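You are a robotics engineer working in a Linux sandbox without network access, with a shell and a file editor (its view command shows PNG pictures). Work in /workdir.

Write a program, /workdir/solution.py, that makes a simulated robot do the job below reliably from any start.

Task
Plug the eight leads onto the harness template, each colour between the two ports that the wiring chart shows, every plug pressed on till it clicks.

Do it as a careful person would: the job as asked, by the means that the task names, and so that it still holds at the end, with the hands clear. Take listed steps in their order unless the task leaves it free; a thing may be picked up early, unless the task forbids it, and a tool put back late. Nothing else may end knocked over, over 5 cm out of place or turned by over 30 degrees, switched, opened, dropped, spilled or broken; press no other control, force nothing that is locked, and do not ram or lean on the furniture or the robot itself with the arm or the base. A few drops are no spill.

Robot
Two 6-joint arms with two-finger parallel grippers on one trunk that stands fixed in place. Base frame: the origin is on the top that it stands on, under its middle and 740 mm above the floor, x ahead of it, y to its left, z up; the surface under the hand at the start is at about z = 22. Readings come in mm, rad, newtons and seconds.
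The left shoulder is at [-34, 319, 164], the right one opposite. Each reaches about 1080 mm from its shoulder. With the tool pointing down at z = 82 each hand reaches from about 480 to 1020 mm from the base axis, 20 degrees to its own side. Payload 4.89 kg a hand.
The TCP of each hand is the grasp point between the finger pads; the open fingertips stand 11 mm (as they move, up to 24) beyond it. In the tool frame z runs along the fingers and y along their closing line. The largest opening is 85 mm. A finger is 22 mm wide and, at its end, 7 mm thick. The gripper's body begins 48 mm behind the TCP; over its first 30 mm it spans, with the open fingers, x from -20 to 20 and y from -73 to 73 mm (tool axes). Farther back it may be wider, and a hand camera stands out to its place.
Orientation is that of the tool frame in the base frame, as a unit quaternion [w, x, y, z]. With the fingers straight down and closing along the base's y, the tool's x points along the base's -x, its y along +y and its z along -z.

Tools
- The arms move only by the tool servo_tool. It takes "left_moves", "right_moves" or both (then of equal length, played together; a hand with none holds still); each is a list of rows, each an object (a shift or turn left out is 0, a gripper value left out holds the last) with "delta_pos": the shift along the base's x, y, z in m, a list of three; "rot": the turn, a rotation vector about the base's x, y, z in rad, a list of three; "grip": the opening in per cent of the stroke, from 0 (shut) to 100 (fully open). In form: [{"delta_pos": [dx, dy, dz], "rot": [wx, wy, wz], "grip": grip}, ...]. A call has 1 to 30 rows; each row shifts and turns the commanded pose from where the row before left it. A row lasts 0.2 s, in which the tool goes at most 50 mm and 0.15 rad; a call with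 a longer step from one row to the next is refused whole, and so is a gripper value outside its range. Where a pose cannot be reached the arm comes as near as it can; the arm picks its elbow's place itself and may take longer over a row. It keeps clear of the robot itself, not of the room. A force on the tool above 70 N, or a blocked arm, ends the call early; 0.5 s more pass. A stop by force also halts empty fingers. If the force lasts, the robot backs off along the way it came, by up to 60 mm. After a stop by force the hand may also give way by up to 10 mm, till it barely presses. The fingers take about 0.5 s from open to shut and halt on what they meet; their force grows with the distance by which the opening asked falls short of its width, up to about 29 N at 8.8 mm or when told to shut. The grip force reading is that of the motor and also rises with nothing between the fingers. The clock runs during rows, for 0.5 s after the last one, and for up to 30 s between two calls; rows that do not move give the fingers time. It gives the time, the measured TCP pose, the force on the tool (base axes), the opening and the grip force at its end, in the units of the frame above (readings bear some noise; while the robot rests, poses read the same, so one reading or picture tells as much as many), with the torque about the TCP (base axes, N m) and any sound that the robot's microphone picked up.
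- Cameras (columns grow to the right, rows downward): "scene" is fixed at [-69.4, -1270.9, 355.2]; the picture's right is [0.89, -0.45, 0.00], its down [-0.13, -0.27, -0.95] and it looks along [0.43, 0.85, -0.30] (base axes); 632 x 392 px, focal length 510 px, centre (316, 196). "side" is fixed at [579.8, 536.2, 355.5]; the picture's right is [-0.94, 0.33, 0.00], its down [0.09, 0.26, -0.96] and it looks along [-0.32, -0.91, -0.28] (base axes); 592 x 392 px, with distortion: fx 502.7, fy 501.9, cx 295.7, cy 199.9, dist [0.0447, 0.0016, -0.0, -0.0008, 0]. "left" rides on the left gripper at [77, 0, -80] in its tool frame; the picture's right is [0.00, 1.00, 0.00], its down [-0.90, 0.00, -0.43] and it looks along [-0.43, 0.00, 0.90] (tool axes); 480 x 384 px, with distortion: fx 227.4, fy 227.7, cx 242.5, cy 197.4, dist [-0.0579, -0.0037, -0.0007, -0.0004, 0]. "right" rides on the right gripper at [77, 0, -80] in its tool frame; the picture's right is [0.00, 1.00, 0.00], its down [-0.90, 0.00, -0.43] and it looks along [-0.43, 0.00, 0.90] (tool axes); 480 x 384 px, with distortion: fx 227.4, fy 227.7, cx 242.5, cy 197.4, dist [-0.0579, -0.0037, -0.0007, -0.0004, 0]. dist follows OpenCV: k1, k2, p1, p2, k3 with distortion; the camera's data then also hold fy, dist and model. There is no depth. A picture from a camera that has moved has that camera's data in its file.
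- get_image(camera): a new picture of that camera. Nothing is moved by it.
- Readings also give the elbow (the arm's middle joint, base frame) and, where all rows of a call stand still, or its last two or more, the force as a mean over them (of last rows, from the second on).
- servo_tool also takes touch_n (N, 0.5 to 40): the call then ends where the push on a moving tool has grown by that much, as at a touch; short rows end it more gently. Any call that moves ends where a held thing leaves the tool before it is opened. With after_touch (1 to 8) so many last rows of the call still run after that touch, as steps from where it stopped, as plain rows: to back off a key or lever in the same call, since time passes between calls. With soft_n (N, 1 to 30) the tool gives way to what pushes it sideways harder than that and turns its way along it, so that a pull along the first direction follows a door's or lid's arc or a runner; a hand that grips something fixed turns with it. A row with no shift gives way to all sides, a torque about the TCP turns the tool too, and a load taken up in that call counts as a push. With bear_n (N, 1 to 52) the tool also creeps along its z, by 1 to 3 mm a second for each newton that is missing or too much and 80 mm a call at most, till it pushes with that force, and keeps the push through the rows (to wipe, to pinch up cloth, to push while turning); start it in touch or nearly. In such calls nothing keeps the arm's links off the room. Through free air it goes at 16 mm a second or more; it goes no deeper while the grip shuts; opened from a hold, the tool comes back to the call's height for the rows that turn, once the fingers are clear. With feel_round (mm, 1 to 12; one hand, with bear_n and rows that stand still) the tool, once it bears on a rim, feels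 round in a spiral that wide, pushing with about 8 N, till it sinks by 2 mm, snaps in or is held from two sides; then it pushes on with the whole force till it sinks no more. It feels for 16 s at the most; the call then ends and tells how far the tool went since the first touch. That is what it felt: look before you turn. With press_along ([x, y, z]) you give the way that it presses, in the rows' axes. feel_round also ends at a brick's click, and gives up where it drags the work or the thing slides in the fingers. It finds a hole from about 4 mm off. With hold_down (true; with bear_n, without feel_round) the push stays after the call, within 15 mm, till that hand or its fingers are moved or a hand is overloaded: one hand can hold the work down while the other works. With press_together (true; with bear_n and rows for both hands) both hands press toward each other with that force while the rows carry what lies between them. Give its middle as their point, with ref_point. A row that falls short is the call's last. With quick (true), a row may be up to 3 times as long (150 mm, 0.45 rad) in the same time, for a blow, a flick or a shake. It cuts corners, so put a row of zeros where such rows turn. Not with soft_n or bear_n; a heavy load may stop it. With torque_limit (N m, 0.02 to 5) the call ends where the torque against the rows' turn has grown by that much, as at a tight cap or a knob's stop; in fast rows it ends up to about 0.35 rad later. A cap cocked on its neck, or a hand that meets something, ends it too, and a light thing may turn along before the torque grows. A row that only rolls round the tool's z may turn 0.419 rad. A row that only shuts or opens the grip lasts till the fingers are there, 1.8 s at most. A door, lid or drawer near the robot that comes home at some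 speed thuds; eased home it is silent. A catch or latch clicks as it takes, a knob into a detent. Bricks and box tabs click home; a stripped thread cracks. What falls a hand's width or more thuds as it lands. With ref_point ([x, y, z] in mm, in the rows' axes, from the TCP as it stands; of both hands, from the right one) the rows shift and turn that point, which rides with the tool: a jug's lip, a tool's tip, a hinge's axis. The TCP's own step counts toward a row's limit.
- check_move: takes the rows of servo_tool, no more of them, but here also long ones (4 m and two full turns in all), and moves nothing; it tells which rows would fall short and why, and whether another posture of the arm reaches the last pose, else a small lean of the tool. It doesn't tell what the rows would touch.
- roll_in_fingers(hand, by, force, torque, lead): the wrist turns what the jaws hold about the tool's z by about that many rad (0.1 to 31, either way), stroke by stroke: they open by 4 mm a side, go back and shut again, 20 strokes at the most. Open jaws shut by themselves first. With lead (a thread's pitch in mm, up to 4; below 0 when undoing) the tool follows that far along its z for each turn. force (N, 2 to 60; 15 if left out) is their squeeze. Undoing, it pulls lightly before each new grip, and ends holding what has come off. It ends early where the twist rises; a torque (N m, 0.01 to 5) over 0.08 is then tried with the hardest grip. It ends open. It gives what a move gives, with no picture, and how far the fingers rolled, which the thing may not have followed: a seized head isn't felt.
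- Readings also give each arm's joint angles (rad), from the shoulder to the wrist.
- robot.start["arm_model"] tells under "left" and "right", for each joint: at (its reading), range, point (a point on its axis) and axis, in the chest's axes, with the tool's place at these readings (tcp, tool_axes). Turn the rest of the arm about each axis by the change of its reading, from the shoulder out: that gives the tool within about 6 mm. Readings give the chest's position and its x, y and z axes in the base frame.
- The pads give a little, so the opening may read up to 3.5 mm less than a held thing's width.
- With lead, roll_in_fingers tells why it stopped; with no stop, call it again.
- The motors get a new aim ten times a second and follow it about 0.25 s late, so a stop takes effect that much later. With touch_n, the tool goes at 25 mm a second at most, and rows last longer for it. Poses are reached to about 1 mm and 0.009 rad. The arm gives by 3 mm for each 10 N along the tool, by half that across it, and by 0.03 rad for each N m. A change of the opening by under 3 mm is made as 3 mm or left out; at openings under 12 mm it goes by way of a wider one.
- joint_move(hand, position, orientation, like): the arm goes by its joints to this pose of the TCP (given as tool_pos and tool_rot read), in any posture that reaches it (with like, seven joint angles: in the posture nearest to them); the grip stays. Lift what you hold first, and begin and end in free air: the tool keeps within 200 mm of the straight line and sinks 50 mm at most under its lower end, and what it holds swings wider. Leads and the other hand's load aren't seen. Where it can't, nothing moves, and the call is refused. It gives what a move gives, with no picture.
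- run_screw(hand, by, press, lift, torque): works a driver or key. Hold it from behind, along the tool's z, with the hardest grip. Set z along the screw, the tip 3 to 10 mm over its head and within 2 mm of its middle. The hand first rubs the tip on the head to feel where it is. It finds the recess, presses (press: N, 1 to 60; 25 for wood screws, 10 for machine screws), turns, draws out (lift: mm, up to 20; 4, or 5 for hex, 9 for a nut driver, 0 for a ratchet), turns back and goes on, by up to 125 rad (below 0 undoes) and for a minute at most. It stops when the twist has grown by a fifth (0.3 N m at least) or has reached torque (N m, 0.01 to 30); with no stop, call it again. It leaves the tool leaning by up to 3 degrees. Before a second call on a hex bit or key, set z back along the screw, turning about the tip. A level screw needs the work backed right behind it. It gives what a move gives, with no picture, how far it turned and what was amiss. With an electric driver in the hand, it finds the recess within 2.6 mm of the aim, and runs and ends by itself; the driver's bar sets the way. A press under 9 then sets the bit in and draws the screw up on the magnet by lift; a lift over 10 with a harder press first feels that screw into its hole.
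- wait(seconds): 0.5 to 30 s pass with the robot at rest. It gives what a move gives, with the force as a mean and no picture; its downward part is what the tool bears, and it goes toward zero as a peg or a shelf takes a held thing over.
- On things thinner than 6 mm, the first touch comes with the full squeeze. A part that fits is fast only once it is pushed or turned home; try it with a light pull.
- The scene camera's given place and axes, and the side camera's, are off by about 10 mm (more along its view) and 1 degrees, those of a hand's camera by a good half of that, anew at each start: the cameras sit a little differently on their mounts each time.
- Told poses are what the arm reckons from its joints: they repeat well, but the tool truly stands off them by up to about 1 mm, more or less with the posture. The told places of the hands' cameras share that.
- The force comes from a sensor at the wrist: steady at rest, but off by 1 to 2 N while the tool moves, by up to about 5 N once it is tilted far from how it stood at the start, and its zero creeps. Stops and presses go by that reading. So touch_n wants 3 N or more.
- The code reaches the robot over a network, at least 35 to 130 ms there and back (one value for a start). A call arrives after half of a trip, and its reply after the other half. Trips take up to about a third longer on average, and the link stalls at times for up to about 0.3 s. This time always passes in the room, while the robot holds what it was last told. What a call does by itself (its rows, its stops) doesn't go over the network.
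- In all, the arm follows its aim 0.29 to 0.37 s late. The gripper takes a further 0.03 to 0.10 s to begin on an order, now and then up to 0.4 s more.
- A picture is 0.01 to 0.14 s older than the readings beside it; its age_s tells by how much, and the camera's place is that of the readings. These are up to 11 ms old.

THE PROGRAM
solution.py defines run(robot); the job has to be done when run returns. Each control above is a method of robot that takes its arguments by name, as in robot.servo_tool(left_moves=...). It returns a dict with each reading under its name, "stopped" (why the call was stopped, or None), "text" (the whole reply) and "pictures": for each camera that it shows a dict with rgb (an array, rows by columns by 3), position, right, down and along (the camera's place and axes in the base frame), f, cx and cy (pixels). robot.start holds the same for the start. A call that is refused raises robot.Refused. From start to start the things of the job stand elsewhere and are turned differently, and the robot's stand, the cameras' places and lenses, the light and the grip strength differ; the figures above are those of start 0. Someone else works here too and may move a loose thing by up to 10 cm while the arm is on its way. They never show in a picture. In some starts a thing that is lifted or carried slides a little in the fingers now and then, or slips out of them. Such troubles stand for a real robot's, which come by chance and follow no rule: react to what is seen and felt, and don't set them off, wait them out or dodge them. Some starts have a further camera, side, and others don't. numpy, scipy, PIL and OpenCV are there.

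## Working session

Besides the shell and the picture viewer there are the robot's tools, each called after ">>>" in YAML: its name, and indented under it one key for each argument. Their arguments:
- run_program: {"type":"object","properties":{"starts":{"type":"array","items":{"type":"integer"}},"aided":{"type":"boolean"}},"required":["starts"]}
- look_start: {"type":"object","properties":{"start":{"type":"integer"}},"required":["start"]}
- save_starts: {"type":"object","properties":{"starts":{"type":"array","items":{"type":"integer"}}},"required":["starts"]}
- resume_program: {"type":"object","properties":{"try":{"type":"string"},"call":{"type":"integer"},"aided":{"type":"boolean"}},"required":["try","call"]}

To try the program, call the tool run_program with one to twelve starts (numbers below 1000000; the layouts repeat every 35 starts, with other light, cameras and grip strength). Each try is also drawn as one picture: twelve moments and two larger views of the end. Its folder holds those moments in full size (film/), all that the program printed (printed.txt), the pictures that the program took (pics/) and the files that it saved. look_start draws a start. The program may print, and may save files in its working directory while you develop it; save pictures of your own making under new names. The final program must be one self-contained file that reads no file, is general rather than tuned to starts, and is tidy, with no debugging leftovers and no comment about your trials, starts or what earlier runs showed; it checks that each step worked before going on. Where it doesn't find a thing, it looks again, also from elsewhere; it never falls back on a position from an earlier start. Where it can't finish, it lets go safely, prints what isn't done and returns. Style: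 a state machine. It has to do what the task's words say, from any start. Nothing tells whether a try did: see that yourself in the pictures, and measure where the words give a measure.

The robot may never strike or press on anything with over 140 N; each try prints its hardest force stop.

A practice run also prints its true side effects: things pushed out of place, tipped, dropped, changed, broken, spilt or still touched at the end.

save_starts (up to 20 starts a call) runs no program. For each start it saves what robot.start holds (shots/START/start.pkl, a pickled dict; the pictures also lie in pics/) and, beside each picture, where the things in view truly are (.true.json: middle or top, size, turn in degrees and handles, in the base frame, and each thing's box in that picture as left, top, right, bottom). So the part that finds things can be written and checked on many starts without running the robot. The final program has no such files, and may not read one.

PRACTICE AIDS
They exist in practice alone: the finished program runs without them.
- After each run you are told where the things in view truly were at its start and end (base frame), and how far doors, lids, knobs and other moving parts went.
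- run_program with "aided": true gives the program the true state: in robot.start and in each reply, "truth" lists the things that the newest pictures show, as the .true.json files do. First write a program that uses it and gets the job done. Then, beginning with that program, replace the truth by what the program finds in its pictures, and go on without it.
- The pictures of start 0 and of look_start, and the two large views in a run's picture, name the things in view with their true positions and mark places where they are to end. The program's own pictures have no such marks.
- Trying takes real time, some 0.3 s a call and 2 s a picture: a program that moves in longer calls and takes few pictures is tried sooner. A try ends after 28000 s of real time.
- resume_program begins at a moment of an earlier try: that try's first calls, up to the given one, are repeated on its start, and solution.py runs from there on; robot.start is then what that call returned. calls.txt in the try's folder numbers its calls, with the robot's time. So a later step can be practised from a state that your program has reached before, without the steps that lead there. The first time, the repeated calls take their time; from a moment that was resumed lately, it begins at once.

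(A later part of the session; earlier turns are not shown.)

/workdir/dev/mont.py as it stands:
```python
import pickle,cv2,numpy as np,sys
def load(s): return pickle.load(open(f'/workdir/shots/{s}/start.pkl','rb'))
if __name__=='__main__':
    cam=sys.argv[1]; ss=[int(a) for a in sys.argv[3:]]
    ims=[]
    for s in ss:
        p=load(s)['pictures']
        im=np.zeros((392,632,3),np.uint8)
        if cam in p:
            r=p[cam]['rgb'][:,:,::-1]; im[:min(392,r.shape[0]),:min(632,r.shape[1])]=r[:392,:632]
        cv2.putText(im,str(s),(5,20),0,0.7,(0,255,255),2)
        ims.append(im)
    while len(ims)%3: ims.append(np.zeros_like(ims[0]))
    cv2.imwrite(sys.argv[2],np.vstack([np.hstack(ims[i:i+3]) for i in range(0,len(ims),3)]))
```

View /workdir/dev/m1.png

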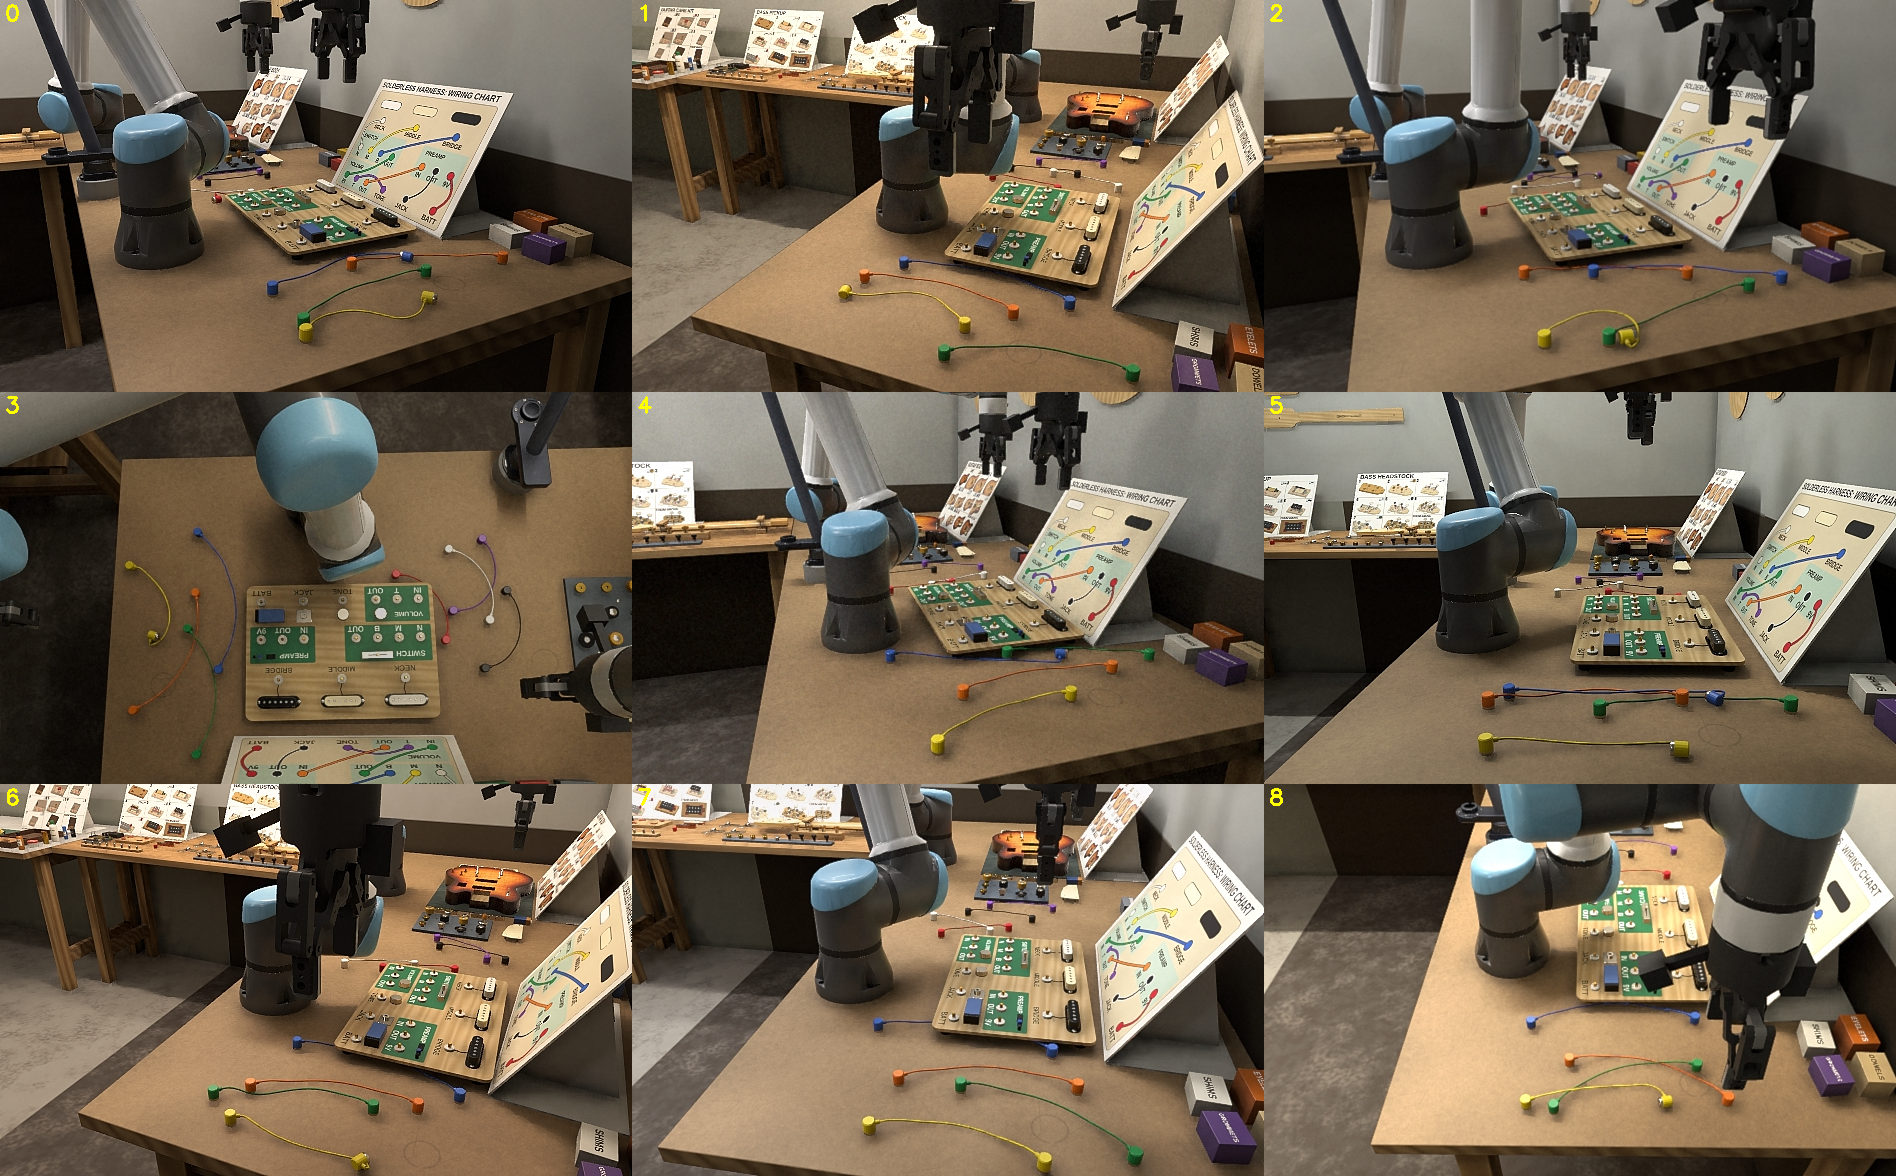

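View /workdir/dev/m2.png

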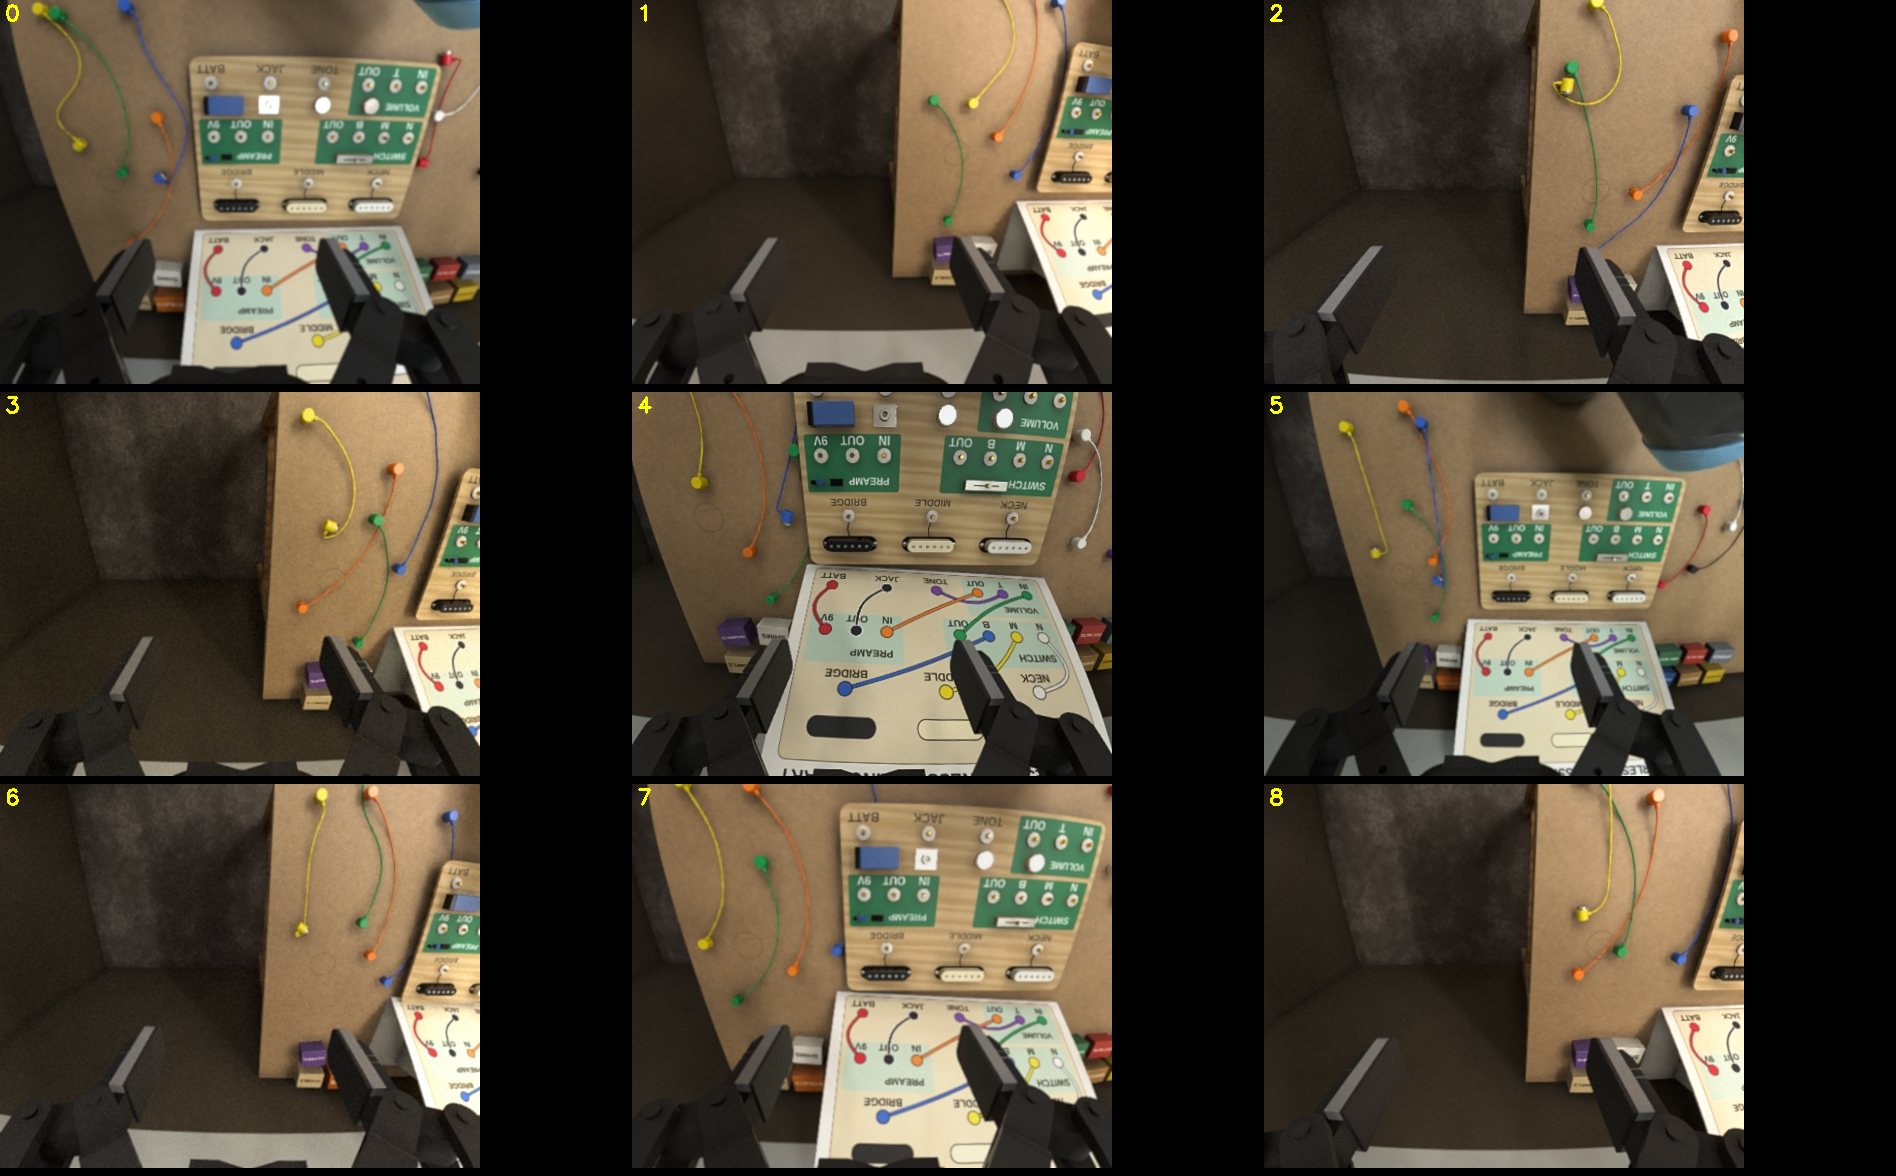

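```bash
cd /workdir; python3 -c "
import json,glob
for s in range(20):
    th={}
    for f in glob.glob(f'shots/{s}/pics/*.true.json'):
        for t in json.load(open(f))['things']:
            th[(t['name'],tuple(t['centre']))]=t
    print(s,'; '.join(f\"{k[0].replace(' plug','')} {[int(v) for v in k[1]]} y{t.get('yaw'):.0f} t{t.get('tilt')}\" for k,t in sorted(th.items()) if 'plug' in k[0]), {k[0] for k in th if 'plug' not in k[0] and 'lead' not in k[0]})
"
python3 -c "
import sys; sys.path.insert(0,'dev')
from mont import *
a=load(4)['pictures']['right']['rgb'][:,:,::-1]
cv2.imwrite('dev/a.png',cv2.resize(a,None,fx=3,fy=3,interpolation=cv2.INTER_CUBIC))
a=load(5)['pictures']['scene']['rgb'][150:392,180:632,::-1]
cv2.imwrite('dev/b.png',cv2.resize(a,None,fx=4,fy=4,interpolation=cv2.INTER_CUBIC))
"
```

```text
0 blue [177, -652, 10] y41 t0; blue [426, -640, 7] y32 t91; green [177, -754, 10] y48 t0; green [410, -705, 10] y156 t0; purple [250, 38, 10] y53 t0; purple [409, 9, 10] y107 t0; white [176, -98, 10] y16 t0; white [315, -176, 10] y96 t0; yellow [169, -780, 10] y44 t0; yellow [362, -776, 8] y-143 t90 set()
1 blue [136, -604, 10] y35 t0; blue [420, -615, 10] y141 t0; green [290, -791, 10] y49 t0; green [522, -737, 10] y157 t0; purple [232, -9, 10] y77 t0; purple [388, 31, 10] y131 t0; white [285, -79, 10] y37 t0; white [441, -116, 10] y117 t0; yellow [87, -716, 8] y10 t90; yellow [290, -724, 10] y138 t0 set()
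2 blue [299, -617, 10] y13 t0; blue [557, -734, 10] y119 t0; green [249, -803, 10] y32 t0; green [492, -742, 10] y167 t0; purple [349, 7, 10] y47 t0; purple [524, -34, 8] y116 t90; white [283, -103, 10] y50 t0; white [443, -102, 10] y130 t0; yellow [172, -779, 10] y58 t0; yellow [270, -811, 8] y-96 t90 set()
3 blue [123, -673, 10] y47 t0; blue [403, -625, 10] y153 t0; green [325, -688, 10] y42 t0; green [562, -663, 10] y150 t0; purple [153, -87, 10] y38 t0; purple [298, -156, 10] y92 t0; white [171, -156, 10] y76 t0; white [316, -87, 10] y155 t0; yellow [191, -810, 10] y80 t0; yellow [338, -760, 8] y-18 t90 set()
4 blue [100, -537, 10] y20 t0; blue [383, -607, 7] y-113 t91; green [296, -578, 10] y18 t0; green [522, -651, 10] y126 t0; purple [291, 32, 10] y36 t0; purple [435, -41, 10] y90 t0; white [261, -170, 10] y67 t0; white [414, -124, 10] y147 t0; yellow [116, -788, 10] y51 t0; yellow [328, -729, 10] y161 t0 set()
5 blue [168, -653, 10] y16 t0; blue [443, -659, 8] y37 t90; green [293, -695, 10] y40 t0; green [530, -678, 10] y148 t0; purple [216, -13, 10] y75 t0; purple [373, 22, 10] y129 t0; white [175, -137, 10] y76 t0; white [320, -68, 10] y156 t0; yellow [168, -781, 10] y26 t0; yellow [381, -778, 7] y85 t91 set()
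6 blue [179, -570, 10] y30 t0; blue [460, -607, 10] y136 t0; green [116, -743, 10] y51 t0; green [346, -683, 10] y159 t0; purple [317, 24, 10] y29 t0; purple [450, -67, 10] y82 t0; white [143, -220, 10] y70 t0; white [293, -165, 10] y150 t0; yellow [169, -782, 10] y24 t0; yellow [365, -790, 8] y-31 t90 set()
7 blue [152, -561, 10] y32 t0; blue [435, -584, 10] y138 t0; green [310, -685, 10] y14 t0; green [531, -773, 10] y122 t0; purple [286, 16, 10] y64 t0; purple [447, 19, 10] y116 t0; white [156, -82, 10] y24 t0; white [300, -151, 10] y104 t0; yellow [204, -780, 10] y29 t0; yellow [423, -801, 10] y139 t0 set()
8 blue [115, -616, 10] y39 t0; blue [398, -604, 10] y145 t0; green [162, -787, 10] y55 t0; green [386, -709, 10] y163 t0; purple [271, 3, 10] y55 t0; purple [431, -19, 10] y109 t0; white [125, -188, 10] y52 t0; white [285, -182, 10] y132 t0; yellow [120, -780, 10] y27 t0; yellow [330, -775, 7] y102 t91 set()
9 blue [178, -557, 10] y30 t0; blue [459, -594, 10] y135 t0; green [180, -737, 10] y43 t0; green [416, -707, 10] y151 t0; purple [340, -2, 10] y30 t0; purple [501, -88, 7] y71 t91; white [151, -136, 10] y63 t0; white [307, -100, 10] y143 t0; yellow [161, -668, 10] y6 t0; yellow [353, -775, 10] y116 t0 set()
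10 blue [161, -622, 10] y44 t0; blue [443, -587, 10] y150 t0; green [204, -730, 10] y18 t0; green [431, -803, 10] y126 t0; purple [310, -107, 10] y95 t0; purple [447, -21, 10] y149 t0; white [145, -150, 10] y38 t0; white [301, -184, 10] y118 t0; yellow [169, -779, 10] y40 t0; yellow [363, -785, 8] y-37 t90 set()
11 blue [144, -654, 10] y43 t0; blue [427, -625, 10] y149 t0; green [166, -730, 9] y162 t85; green [386, -738, 10] y159 t0; purple [285, -1, 8] y68 t90; purple [465, -18, 10] y110 t0; white [178, -119, 10] y57 t0; white [338, -101, 10] y136 t0; yellow [169, -779, 10] y50 t0; yellow [364, -774, 8] y-159 t90 set()
12 blue [265, -593, 7] y56 t90; blue [479, -589, 7] y-152 t91; green [230, -746, 10] y31 t0; green [467, -766, 10] y139 t0; purple [310, -106, 10] y61 t0; purple [471, -110, 10] y115 t0; white [145, -223, 10] y63 t0; white [301, -188, 10] y143 t0; yellow [325, -746, 10] y17 t0; yellow [533, -814, 10] y127 t0 set()
13 blue [274, -623, 10] y29 t0; blue [555, -665, 10] y135 t0; green [220, -747, 10] y24 t0; green [453, -798, 10] y132 t0; purple [238, 30, 10] y44 t0; purple [391, -22, 10] y98 t0; white [330, -97, 10] y45 t0; white [489, -112, 10] y125 t0; yellow [283, -757, 10] y22 t0; yellow [498, -805, 10] y132 t0 set()
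14 blue [205, -581, 10] y26 t0; blue [485, -633, 10] y132 t0; green [225, -709, 10] y15 t0; green [447, -795, 10] y123 t0; orange [137, -750, 10] y60 t0; purple [121, 5, 10] y66 t0; purple [282, 14, 10] y120 t0; white [279, -65, 10] y151 t0; yellow [118, -793, 8] y-7 t90; yellow [312, -789, 8] y-80 t90 set()
15 blue [330, -618, 10] y12 t0; blue [586, -741, 10] y117 t0; green [191, -612, 10] y15 t0; green [413, -697, 10] y123 t0; purple [325, -6, 10] y85 t0; purple [475, 55, 10] y139 t0; white [154, -119, 10] y28 t0; white [314, -162, 10] y117 t0; yellow [169, -778, 10] y56 t0; yellow [370, -771, 8] y166 t90 set()
16 blue [289, -585, 10] y25 t0; blue [567, -641, 10] y131 t0; green [176, -738, 10] y13 t0; green [388, -742, 8] y-4 t90; purple [331, 35, 10] y54 t0; purple [490, 10, 10] y108 t0; white [296, -59, 10] y38 t0; white [453, -93, 10] y118 t0; yellow [296, -755, 9] y-134 t81; yellow [432, -703, 10] y32 t77 set()
17 blue [104, -722, 10] y59 t0; blue [368, -616, 10] y165 t0; green [268, -787, 10] y52 t0; green [495, -715, 10] y161 t0; purple [228, -5, 10] y48 t0; purple [384, -48, 10] y102 t0; white [268, -83, 10] y30 t0; white [418, -137, 10] y110 t0; yellow [115, -781, 7] y-79 t91; yellow [315, -792, 7] y-72 t91 set()
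18 blue [279, -633, 10] y29 t0; blue [560, -672, 10] y135 t0; green [285, -721, 10] y26 t0; green [520, -763, 10] y134 t0; purple [143, -99, 10] y97 t0; purple [277, -9, 10] y151 t0; white [181, -187, 10] y53 t0; white [341, -180, 10] y133 t0; yellow [143, -668, 10] y4 t0; yellow [332, -780, 10] y114 t0 set()
19 blue [264, -624, 10] y18 t0; blue [549, -714, 8] y160 t90; green [121, -693, 10] y52 t0; green [350, -628, 10] y160 t0; purple [234, -10, 10] y60 t0; purple [395, -18, 10] y114 t0; white [298, -179, 13] y76 t16; white [444, -114, 10] y157 t0; yellow [166, -780, 10] y38 t0; yellow [399, -761, 8] y-173 t90 set()
```

View /workdir/dev/a.png

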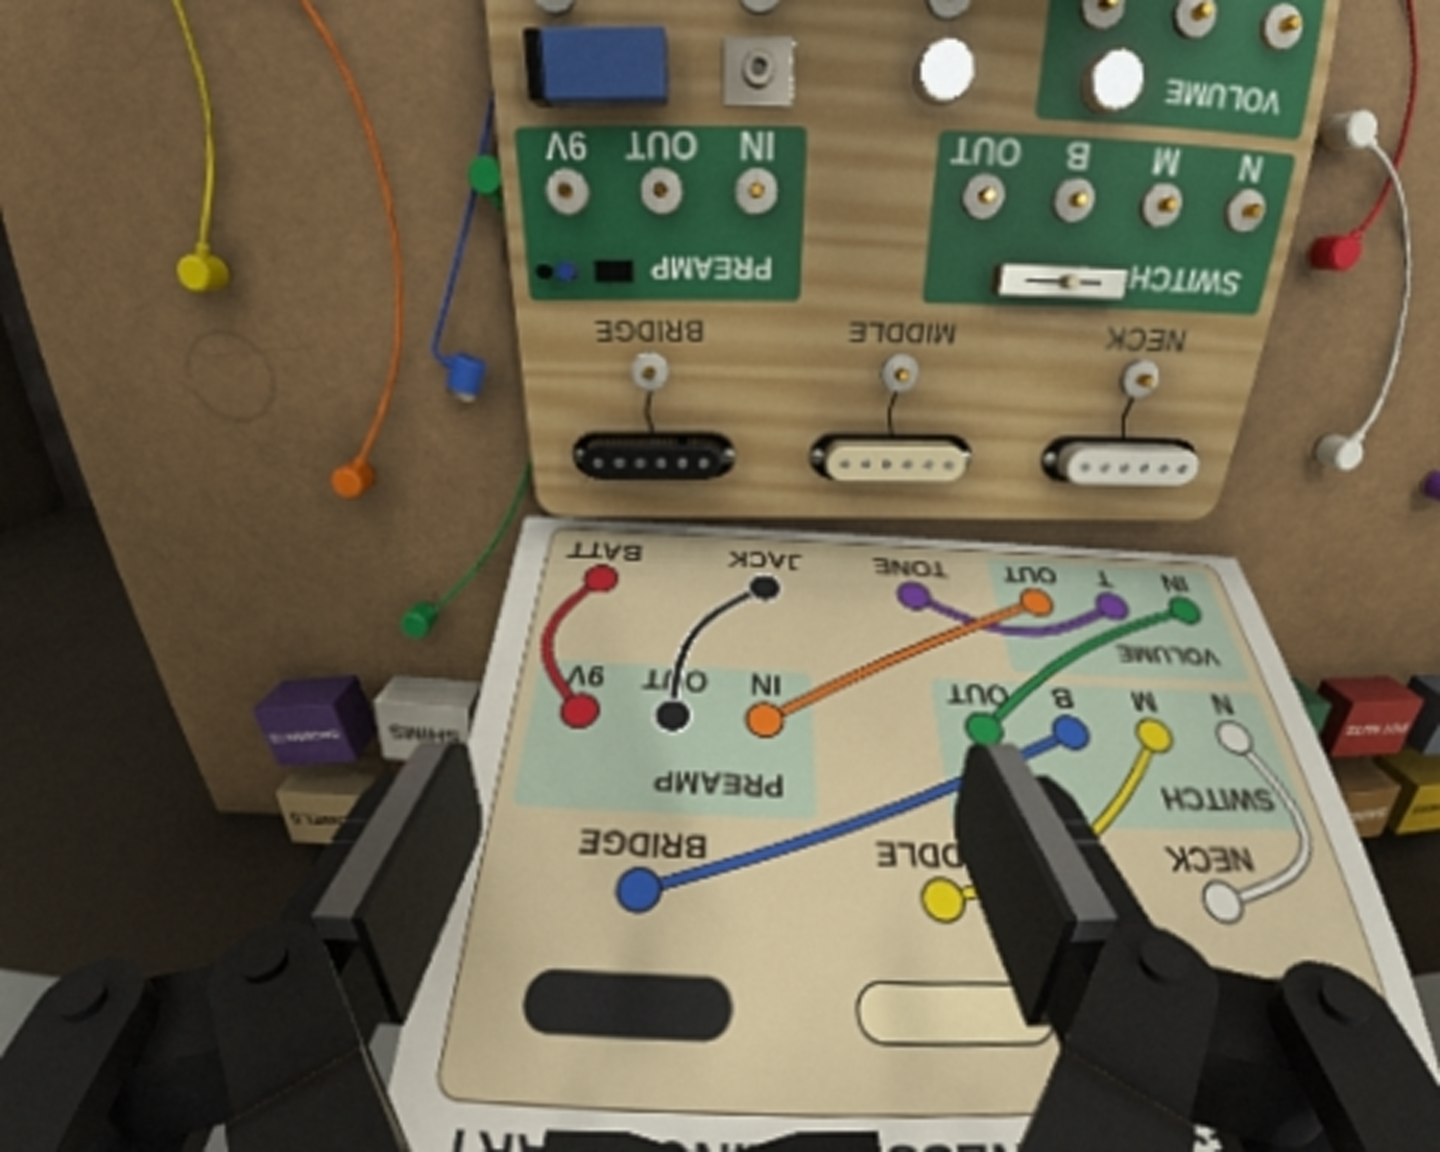

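View /workdir/dev/b.png

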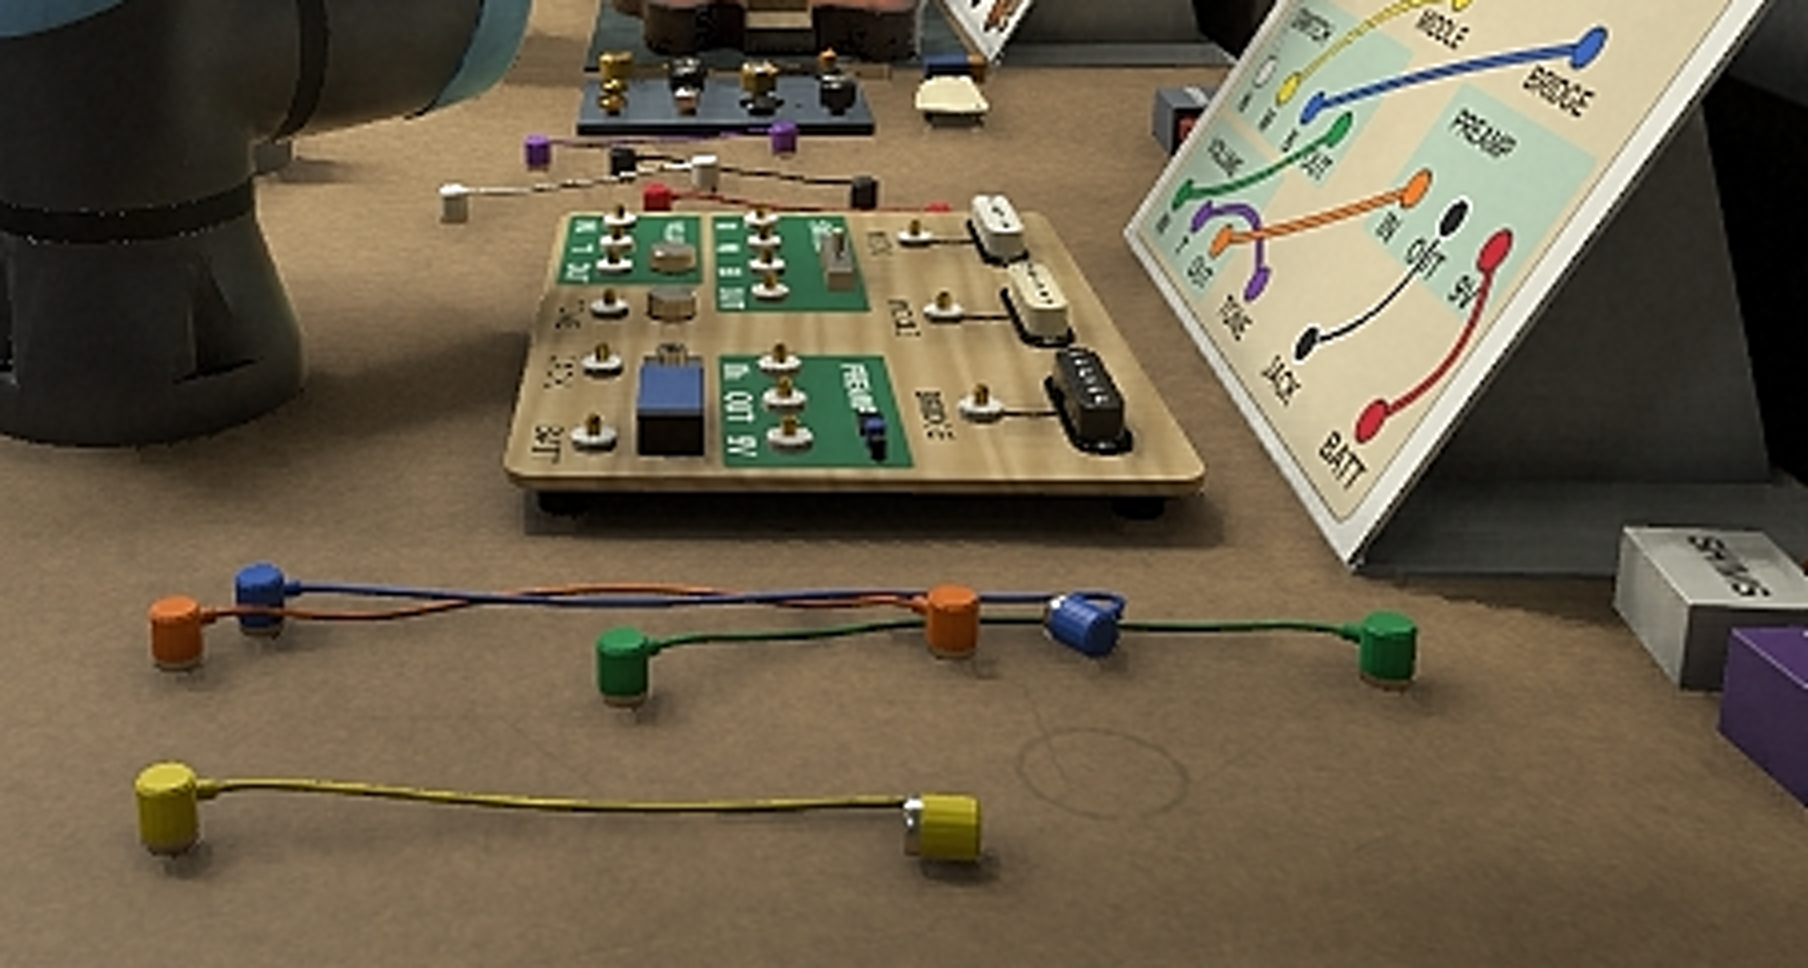

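```bash
cd /workdir; cat > solution.py <<'E'
import numpy as np, time, os, pickle, sys
from scipy.spatial.transform import Rotation as Rot
def R_of(q): return Rot.from_quat([q[1],q[2],q[3],q[0]]).as_matrix()
DOWN=np.diag([-1.,1,-1])
def ori(yaw,pitch=0):
    return Rot.from_euler('z',yaw,degrees=True).as_matrix()@Rot.from_euler('y',pitch,degrees=True).as_matrix()@DOWN
def run(robot):
    print(os.getcwd(), os.listdir('.'), os.path.exists('/workdir/dev'), os.cpu_count(), [a for a in dir(robot) if not a.startswith('_')])
    st={'r':robot.start}
    log=[]
    def rows(h,p,R,n=None):
        r=st['r']; p0=np.array(r[h+'_tool_pos']); R0=R_of(r[h+'_tool_rot'])
        d=np.array(p)-p0; w=Rot.from_matrix(R@R0.T).as_rotvec()
        n=n or int(max(np.linalg.norm(d)/45,np.linalg.norm(w)/0.14))+1
        return [{'delta_pos':list(d/n/1000),'rot':list(w/n)} for i in range(n)]
    def go(h,p,R):
        t=time.time()
        r=robot.servo_tool(**{h+'_moves':rows(h,p,R)}); st['r']=r
        print('go',h,p,'->',r[h+'_tool_pos'],r['stopped'],list(r.get('pictures',{})),r['clock'],round(time.time()-t,2))
        return r
    def pic(h):
        t=time.time(); r=robot.get_image(camera=h); print('pic',round(time.time()-t,2),list(r.keys()))
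        log.append(r); return r
    print([ (t['name'],t['centre']) for t in robot.start.get('truth',[])])
    r=go('right',[400,-380,200],ori(0)); print(r['text']); print(r.keys())
    r=pic('right'); print(r['text']); print(r.get('truth'))
    for x in (200,230,260,290):
        for y in (-550,-480,-420,-350,-280):
            for pitch in (0,30):
                c=robot.check_move(right_moves=rows('right',[x,y,40],ori(0,pitch),8))
                print(x,y,pitch,c['text'][:300].replace('\n',' | '))
    for p,R in [([380,-380,150],ori(0)),([380,-380,150],ori(60)),([380,-380,150],ori(-60)),([340,-470,90],ori(0)),([340,-290,90],ori(0)),([430,-290,90],ori(0)),([430,-470,90],ori(0)),([420,-700,120],ori(0)),([410,-705,50],ori(60)),([362,-776,50],ori(0)),([426,-640,50],ori(0)),([426,-640,150],ori(0))]:
        go('right',p,R); r=pic('right')
    print(r.get('truth'))
    pickle.dump(log,open('log.pkl','wb'))
E
```

```text
(no output)
```

>>> run_program:
  starts: [0]
  aided: true

```text
start 0: the program ran to its end; ended at 27 s after 66 calls; force stops 0; side effects: none; picture: runs/003_start0/film.png
truly, at the start (base frame, mm): white lead middle [261.0, -113.0, 6.0]; white plug middle [176.0, -98.0, 10.0], turned 16.0 degrees; white plug middle [315.0, -176.0, 10.0], turned 96.0 degrees; yellow lead middle [265.0, -769.0, 5.0]; yellow plug middle [169.0, -780.0, 10.0], turned 44.0 degrees; yellow plug middle [362.0, -776.0, 8.0], turned -143.0 degrees; blue lead middle [318.0, -614.0, 5.0]; blue plug middle [177.0, -652.0, 10.0], turned 41.0 degrees; blue plug middle [426.0, -640.0, 7.0], turned 32.0 degrees; green lead middle [288.0, -701.0, 5.0]; green plug middle [177.0, -754.0, 10.0], turned 48.0 degrees; green plug middle [410.0, -705.0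, 10.0], turned 156.0 degrees; purple lead middle [337.0, 58.0, 6.0]; purple plug middle [250.0, 38.0, 10.0], turned 53.0 degrees; purple plug middle [409.0, 9.0, 10.0], turned 107.0 degrees; orange lead middle [453.0, -645.0, 5.0]
truly, at the end (base frame, mm): white lead middle [261.0, -113.0, 6.0]; white plug middle [176.0, -98.0, 10.0], turned 16.0 degrees; white plug middle [315.0, -176.0, 10.0], turned 96.0 degrees; yellow lead middle [265.0, -769.0, 5.0]; yellow plug middle [169.0, -780.0, 10.0], turned 44.0 degrees; yellow plug middle [362.0, -776.0, 8.0], turned -143.0 degrees; blue lead middle [318.0, -614.0, 5.0]; blue plug middle [177.0, -652.0, 10.0], turned 41.0 degrees; blue plug middle [426.0, -640.0, 7.0], turned 32.0 degrees; green lead middle [288.0, -701.0, 5.0]; green plug middle [177.0, -754.0, 10.0], turned 48.0 degrees; green plug middle [410.0, -705.0, 10.0], turned 156.0 degrees; purple lead middle [337.0, 58.0, 6.0]; purple plug middle [250.0, 38.0, 10.0], turned 53.0 degrees; purple plug middle [409.0, 9.0, 10.0], turned 107.0 degrees; orange lead middle [453.0, -645.0, 5.0]
425.2, -640.4, 150.3] None [] 26.7 1.33
pic 0.48 ['stopped', 'text', 'taken', 'truth', 'pictures']
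[{'name': 'white lead', 'centre': [261.0, -113.0, 6.0], 'corners': [[314.0, -167.0, 13.0], [311.0, -150.0, 11.0], [184.0, -96.0, 13.0], [184.0, -96.0, 13.0]], 'top_z': 13.0}, {'name': 'white plug', 'centre': [176.0, -98.0, 10.0], 'size': [22.0, 16.0, 20.0], 'yaw': 16.0, 'tilt': 0, 'foot_top_z': [0.0, 20.0]}, {'name': 'white plug', 'centre': [315.0, -176.0, 10.0], 'size': [22.0, 16.0, 20.0], 'yaw': 96.0, 'tilt': 0, 'foot_top_z': [0.0, 20.0]}, {'name': 'yellow lead', 'centre': [265.0, -769.0, 5.0], 'corners': [[333.0, -797.0, 8.0], [353.0, -779.0, 8.0], [203.0, -751.0, 6.0], [175.0, -773.0, 13.0]], 'top_z': 13.0}, {'name': 'yellow plug', 'centre': [169.0, -780.0, 10.0], 'size': [22.0, 16.0, 20.0], 'yaw': 44.0, 'tilt': 0, 'foot_top_z': [0.0, 20.0]}, {'name': 'yellow plug', 'centre': [362.0, -776.0, 8.0], 'size': [22.0, 16.0, 20.0], 'yaw': -143.0, 'tilt': 90, 'foot_top_z': [0.0, 16.0]}, {'name': 'blue lead', 'centre': [318.0, -614.0, 5.0], 'corners': [[184.0, -646.0, 13.0], [442.0, -632.0, 3.0], [442.0, -632.0, 3.0], [184.0, -646.0, 13.0]], 'top_z': 13.0}, {'name': 'blue plug', 'centre': [177.0, -652.0, 10.0], 'size': [22.0, 16.0, 20.0], 'yaw': 41.0, 'tilt': 0, 'foot_top_z': [0.0, 20.0]}, {'name': 'blue plug', 'centre': [426.0, -640.0, 7.0], 'size': [22.0, 16.0, 20.0], 'yaw': 32.0, 'tilt': 91, 'foot_top_z': [-4.0, 18.0]}, {'name': 'green lead', 'centre': [288.0, -701.0, 5.0], 'corners': [[184.0, -747.0, 13.0], [402.0, -701.0, 13.0], [402.0, -701.0, 13.0], [184.0, -747.0, 13.0]], 'top_z': 13.0}, {'name': 'green plug', 'centre': [177.0, -754.0, 10.0], 'size': [22.0, 16.0, 20.0], 'yaw': 48.0, 'tilt': 0, 'foot_top_z': [0.0, 20.0]}, {'name': 'green plug', 'centre': [410.0, -705.0, 10.0], 'size': [22.0, 16.0, 20.0], 'yaw': 156.0, 'tilt': 0, 'foot_top_z': [0.0, 20.0]}, {'name': 'purple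 lead', 'centre': [337.0, 58.0, 6.0], 'corners': [[406.0, 18.0, 13.0], [392.0, 50.0, 6.0], [274.0, 64.0, 8.0], [255.0, 45.0, 13.0]], 'top_z': 13.0}, {'name': 'purple plug', 'centre': [250.0, 38.0, 10.0], 'size': [22.0, 16.0, 20.0], 'yaw': 53.0, 'tilt': 0, 'foot_top_z': [0.0, 20.0]}, {'name': 'purple plug', 'centre': [409.0, 9.0, 10.0], 'size': [22.0, 16.0, 20.0], 'yaw': 107.0, 'tilt': 0, 'foot_top_z': [0.0, 20.0]}, {'name': 'orange lead', 'centre': [453.0, -645.0, 5.0], 'corners': [[556.0, -710.0, 13.0], [556.0, -710.0, 13.0], [334.0, -626.0, 13.0], [334.0, -626.0, 13.0]], 'top_z': 13.0}]
```

```bash
cd /workdir; ls runs/003_start0 runs/003_start0/pics; cut -c1-420 runs/003_start0/printed.txt; head -20 runs/003_start0/calls.txt | cut -c1-200
```

```text
runs/003_start0:
calls.txt
film
film.png
log.pkl
pics
printed.txt
solution.py

runs/003_start0/pics:
000_left.json
000_left.png
000_right.json
000_right.png
000_scene.json
000_scene.png
000_side.json
000_side.png
002_right.json
002_right.png
044_right.json
044_right.png
047_right.json
047_right.png
049_right.json
049_right.png
052_right.json
052_right.png
054_right.json
054_right.png
056_right.json
056_right.png
058_right.json
058_right.png
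061_right.json
061_right.png
063_right.json
063_right.png
065_right.json
065_right.png
068_right.json
068_right.png
070_right.json
070_right.png
/workdir/runs/003_start0 ['.link', 'solution.py', 'printed.txt', 'pics'] True 2 ['Refused', 'start']
[('white lead', [261.0, -113.0, 6.0]), ('white plug', [176.0, -98.0, 10.0]), ('white plug', [315.0, -176.0, 10.0]), ('yellow lead', [265.0, -769.0, 5.0]), ('yellow plug', [169.0, -780.0, 10.0]), ('yellow plug', [362.0, -776.0, 8.0]), ('blue lead', [318.0, -614.0, 5.0]), ('blue plug', [177.0, -652.0, 10.0]), ('blue plug', [426.0, -640.0, 7.0]), ('green lead', [288.0, -701.0, 5.0]), ('green plug', [177.0, -754.0, 10.0]
go right [400, -380, 200] -> [400.0, -379.5, 199.9] None [] 1.5 1.48
clock: 1.5
left_tool_pos: [382.9, -62.6, 292.3]
left_tool_rot: [0.0, 0.0, 1.0, 0.0]
left_contact_force: [0.0, -0.1, -0.2]
left_moment: [0.02, 0.0, 0.0]
left_opening: 85.1
left_grasp_force: 0.1
left_joint angles: [0.749, 0.18, 0.0, 1.513, 1.693, 1.571, 0.749]
left_elbow: [111.0, 363.0, 582.0]
right_tool_pos: [400.0, -379.5, 199.9]
right_tool_rot: [-0.001, 0.0, 1.0, -0.002]
right_contact_force: [0.7, -0.7, -0.2]
right_moment: [0.11, 0.08, 0.01]
right_opening: 85.1
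right_grasp_force: 0.1
right_joint angles: [-0.281, -0.382, 0.0, 2.255, 1.871, 1.574, -0.281]
right_elbow: [-89.9, -368.9, 558.2]
right joints allow a turn about the tool's z of: [3.316, -2.618]
chest position: [-0.1, 0.0, 164.0]
chest axes: [[1.0, 0.0, 0.0], [0.0, 1.0, 0.0], [0.0, 0.0, 1.0]]
dict_keys(['stopped', 'text', 'clock', 'left_tool_pos', 'left_tool_rot', 'left_contact_force', 'left_moment', 'left_opening', 'left_grasp_force', 'left_joint angles', 'left_elbow', 'right_tool_pos', 'right_tool_rot', 'right_contact_force', 'right_moment', 'right_opening', 'right_grasp_force', 'right_joint angles', 'right_elbow', "right joints allow a turn about the tool's z of", 'chest position', 'chest axes', 'truth
pic 0.67 ['stopped', 'text', 'taken', 'truth', 'pictures']
taken
[{'name': 'white lead', 'centre': [261.0, -113.0, 6.0], 'corners': [[314.0, -167.0, 13.0], [311.0, -150.0, 11.0], [184.0, -96.0, 13.0], [184.0, -96.0, 13.0]], 'top_z': 13.0}, {'name': 'white plug', 'centre': [176.0, -98.0, 10.0], 'size': [22.0, 16.0, 20.0], 'yaw': 16.0, 'tilt': 0, 'foot_top_z': [0.0, 20.0]}, {'name': 'white plug', 'centre': [315.0, -176.0, 10.0], 'size': [22.0, 16.0, 20.0], 'yaw': 96.0, 'tilt': 0, 'f
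200 -550 0 right hand would fall short: row 7, 8 (row 7: the arm would meet the robot's body; short by 32.0 mm and 0.0 rad; no clear posture reaches the last pose from here; it does with the tool turned by [-0.192, 0.192, 0.0] rad about the base axes)
200 -550 30 every row is in reach
200 -480 0 right hand would fall short: row 6, 7, 8 (row 6: the arm would meet the robot's body; short by 9.0 mm and 0.0 rad; no clear posture reaches the last pose from here; it does with the tool turned by [0.0, 0.524, 0.0] rad about the base axes)
200 -480 30 every row is in reach
200 -420 0 right hand would fall short: row 6, 7, 8 (row 6: the arm would meet the robot's body; short by 15.0 mm and 0.0 rad; no clear posture reaches the last pose from here; it does with the tool turned by [-0.367, 0.367, 0.0] rad about the base axes)
200 -420 30 every row is in reach
200 -350 0 right hand would fall short: row 6, 7, 8 (row 6: the arm would meet the robot's body; short by 24.0 mm and 0.0 rad; no clear posture reaches the last pose from here; it does with the tool turned by [-0.367, 0.367, 0.0] rad about the base axes)
200 -350 30 every row is in reach
200 -280 0 right hand would fall short: row 6, 7, 8 (row 6: the arm would meet the robot's body; short by 9.0 mm and 0.0 rad; no clear posture reaches the last pose from here; it does with the tool turned by [-0.262, 0.0, 0.0] rad about the base axes)
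200 -280 30 every row is in reach
230 -550 0 right hand would fall short: row 8 (row 8: the arm would meet the robot's body; short by 32.0 mm and 0.0 rad; no clear posture reaches the last pose from here; it does with the tool turned by [-0.262, 0.0, 0.0] rad about the base axes)
230 -550 30 every row is in reach
230 -480 0 right hand would fall short: row 7, 8 (row 7: the arm would meet the robot's body; short by 13.0 mm and 0.0 rad; no clear posture reaches the last pose from here; it does with the tool turned by [0.0, 0.262, 0.0] rad about the base axes)
230 -480 30 every row is in reach
230 -420 0 right hand would fall short: row 7, 8 (row 7: the arm would meet the robot's body; short by 15.0 mm and 0.0 rad; no clear posture reaches the last pose from here; it does with the tool turned by [0.0, 0.262, 0.0] rad about the base axes)
230 -420 30 every row is in reach
230 -350 0 right hand would fall short: row 7, 8 (row 7: the arm would meet the robot's body; short by 29.0 mm and 0.0 rad; no clear posture reaches the last pose from here; it does with the tool turned by [-0.524, 0.0, 0.0] rad about the base axes)
230 -350 30 every row is in reach
230 -280 0 right hand would fall short: row 8 (row 8: the arm would meet the robot's body; short by 32.0 mm and 0.0 rad; no clear posture reaches the last pose from here; it does with the tool turned by [-0.262, 0.0, 0.0] rad about the base axes)
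230 -280 30 every row is in reach
260 -550 0 every row is in reach
260 -550 30 every row is in reach
260 -480 0 right hand would fall short: row 8 (row 8: the arm would meet the robot's body; short by 26.0 mm and 0.0 rad; no clear posture reaches the last pose from here; it does with the tool turned by [-0.262, 0.0, 0.0] rad about the base axes)
260 -480 30 every row is in reach
260 -420 0 right hand would fall short: row 8 (row 8: the arm would meet the robot's body; short by 27.0 mm and 0.0 rad; no clear posture reaches the last pose from here; it does with the tool turned by [-0.262, 0.0, 0.0] rad about the base axes)
260 -420 30 every row is in reach
260 -350 0 right hand would fall short: row 8 (row 8: the arm would meet the robot's body; short by 25.0 mm and 0.0 rad; no clear posture reaches the last pose from here; it does with the tool turned by [-0.192, 0.192, 0.0] rad about the base axes)
260 -350 30 every row is in reach
260 -280 0 every row is in reach
260 -280 30 every row is in reach
290 -550 0 every row is in reach
290 -550 30 every row is in reach
290 -480 0 every row is in reach
290 -480 30 every row is in reach
290 -420 0 right hand would fall short: row 8 (row 8: the arm would meet the robot's body; short by 8.0 mm and 0.0 rad; no clear posture reaches the last pose from here; it does with the tool turned by [-0.192, 0.192, 0.0] rad about the base axes)
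290 -420 30 every row is in reach
290 -350 0 every row is in reach
290 -350 30 every row is in reach
290 -280 0 every row is in reach
290 -280 30 every row is in reach
go right [380, -380, 150] -> [380.4, -380.6, 150.0] None [] 4.0 1.0
pic 0.51 ['stopped', 'text', 'taken', 'truth', 'pictures']
go right [380, -380, 150] -> [380.0, -379.8, 150.0] None [] 6.3 2.07
pic 0.81 ['stopped', 'text', 'taken', 'truth', 'pictures']
go right [380, -380, 150] -> [379.8, -379.8, 149.7] None [] 10.0 3.04
pic 0.53 ['stopped', 'text', 'taken', 'truth', 'pictures']
go right [340, -470, 90] -> [340.1, -470.5, 89.9] None [] 12.4 2.28
pic 0.74 ['stopped', 'text', 'taken', 'truth', 'pictures']
go right [340, -290, 90] -> [339.3, -289.7, 89.9] None [] 14.1 1.58
pic 0.62 ['stopped', 'text', 'taken', 'truth', 'pictures']
go right [430, -290, 90] -> [431.0, -290.0, 90.2] None [] 15.4 1.29
pic 0.61 ['stopped', 'text', 'taken', 'truth', 'pictures']
go right [430, -470, 90] -> [429.1, -469.9, 90.1] None [] 17.1 1.54
pic 0.53 ['stopped', 'text', 'taken', 'truth', 'pictures']
go right [420, -700, 120] -> [420.6, -701.0, 120.5] None [] 19.1 1.92
pic 0.88 ['stopped', 'text', 'taken', 'truth', 'pictures']
go right [410, -705, 50] -> [409.9, -703.5, 49.2] None [] 21.4 2.05
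pic 0.65 ['stopped', 'text', 'taken', 'truth', 'pictures']
go right [362, -776, 50] -> [361.5, -777.4, 50.1] None [] 23.8 2.3
pic 0.53 ['stopped', 'text', 'taken', 'truth', 'pictures']
go right [426, -640, 50] -> [426.9, -639.2, 50.6] None [] 25.2 1.38
pic 0.77 ['stopped', 'text', 'taken', 'truth', 'pictures']
go right [426, -640, 150] -> [425.2, -640.4, 150.3] None [] 26.7 1.33
pic 0.48 ['stopped', 'text', 'taken', 'truth', 'pictures']
[{'name': 'white lead', 'centre': [261.0, -113.0, 6.0], 'corners': [[314.0, -167.0, 13.0], [311.0, -150.0, 11.0], [184.0, -96.0, 13.0], [184.0, -96.0, 13.0]], 'top_z': 13.0}, {'name': 'white plug', 'centre': [176.0, -98.0, 10.0], 'size': [22.0, 16.0, 20.0], 'yaw': 16.0, 'tilt': 0, 'foot_top_z': [0.0, 20.0]}, {'name': 'white plug', 'centre': [315.0, -176.0, 10.0], 'size': [22.0, 16.0, 20.0], 'yaw': 96.0, 'tilt': 0, 'f
1 1.5 s servo_tool
2 1.5 s get_image
3 1.6 s check_move
4 1.6 s check_move
5 1.6 s check_move
6 1.7 s check_move
7 1.7 s check_move
8 1.7 s check_move
9 1.8 s check_move
10 1.8 s check_move
11 1.8 s check_move
12 1.9 s check_move
13 1.9 s check_move
14 1.9 s check_move
15 2.0 s check_move
16 2.0 s check_move
17 2.0 s check_move
18 2.1 s check_move
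19 2.1 s check_move
20 2.1 s check_move
```

```bash
cd /workdir; cat > dev/tile.py <<'E'
import cv2,numpy as np,sys
# usage: tile.py out cols scale files...
def tile(ims,cols,names=None):
    h=max(i.shape[0] for i in ims); w=max(i.shape[1] for i in ims)
    out=[]
    for k,i in enumerate(ims):
        o=np.zeros((h,w,3),np.uint8); o[:i.shape[0],:i.shape[1]]=i
        if names: cv2.putText(o,str(names[k]),(4,16),0,0.5,(0,255,255),1)
        out.append(o)
    while len(out)%cols: out.append(np.zeros((h,w,3),np.uint8))
    return np.vstack([np.hstack(out[i:i+cols]) for i in range(0,len(out),cols)])
if __name__=='__main__':
    sc=float(sys.argv[3]); fs=sys.argv[4:]
    ims=[cv2.resize(cv2.imread(f),None,fx=sc,fy=sc,interpolation=cv2.INTER_CUBIC if sc>=1 else cv2.INTER_AREA) for f in fs]
    cv2.imwrite(sys.argv[1],tile(ims,int(sys.argv[2]),[f.split('/')[-1] for f in fs]))
E
cd runs/003_start0/pics; python3 /workdir/dev/tile.py /workdir/dev/a.png 4 1 002_right.png 04*_right.png 05*_right.png 06*_right.png; python3 /workdir/dev/tile.py /workdir/dev/b.png 2 2 052_right.png 063_right.png 065_right.png 068_right.png
```

```text
(no output)
```

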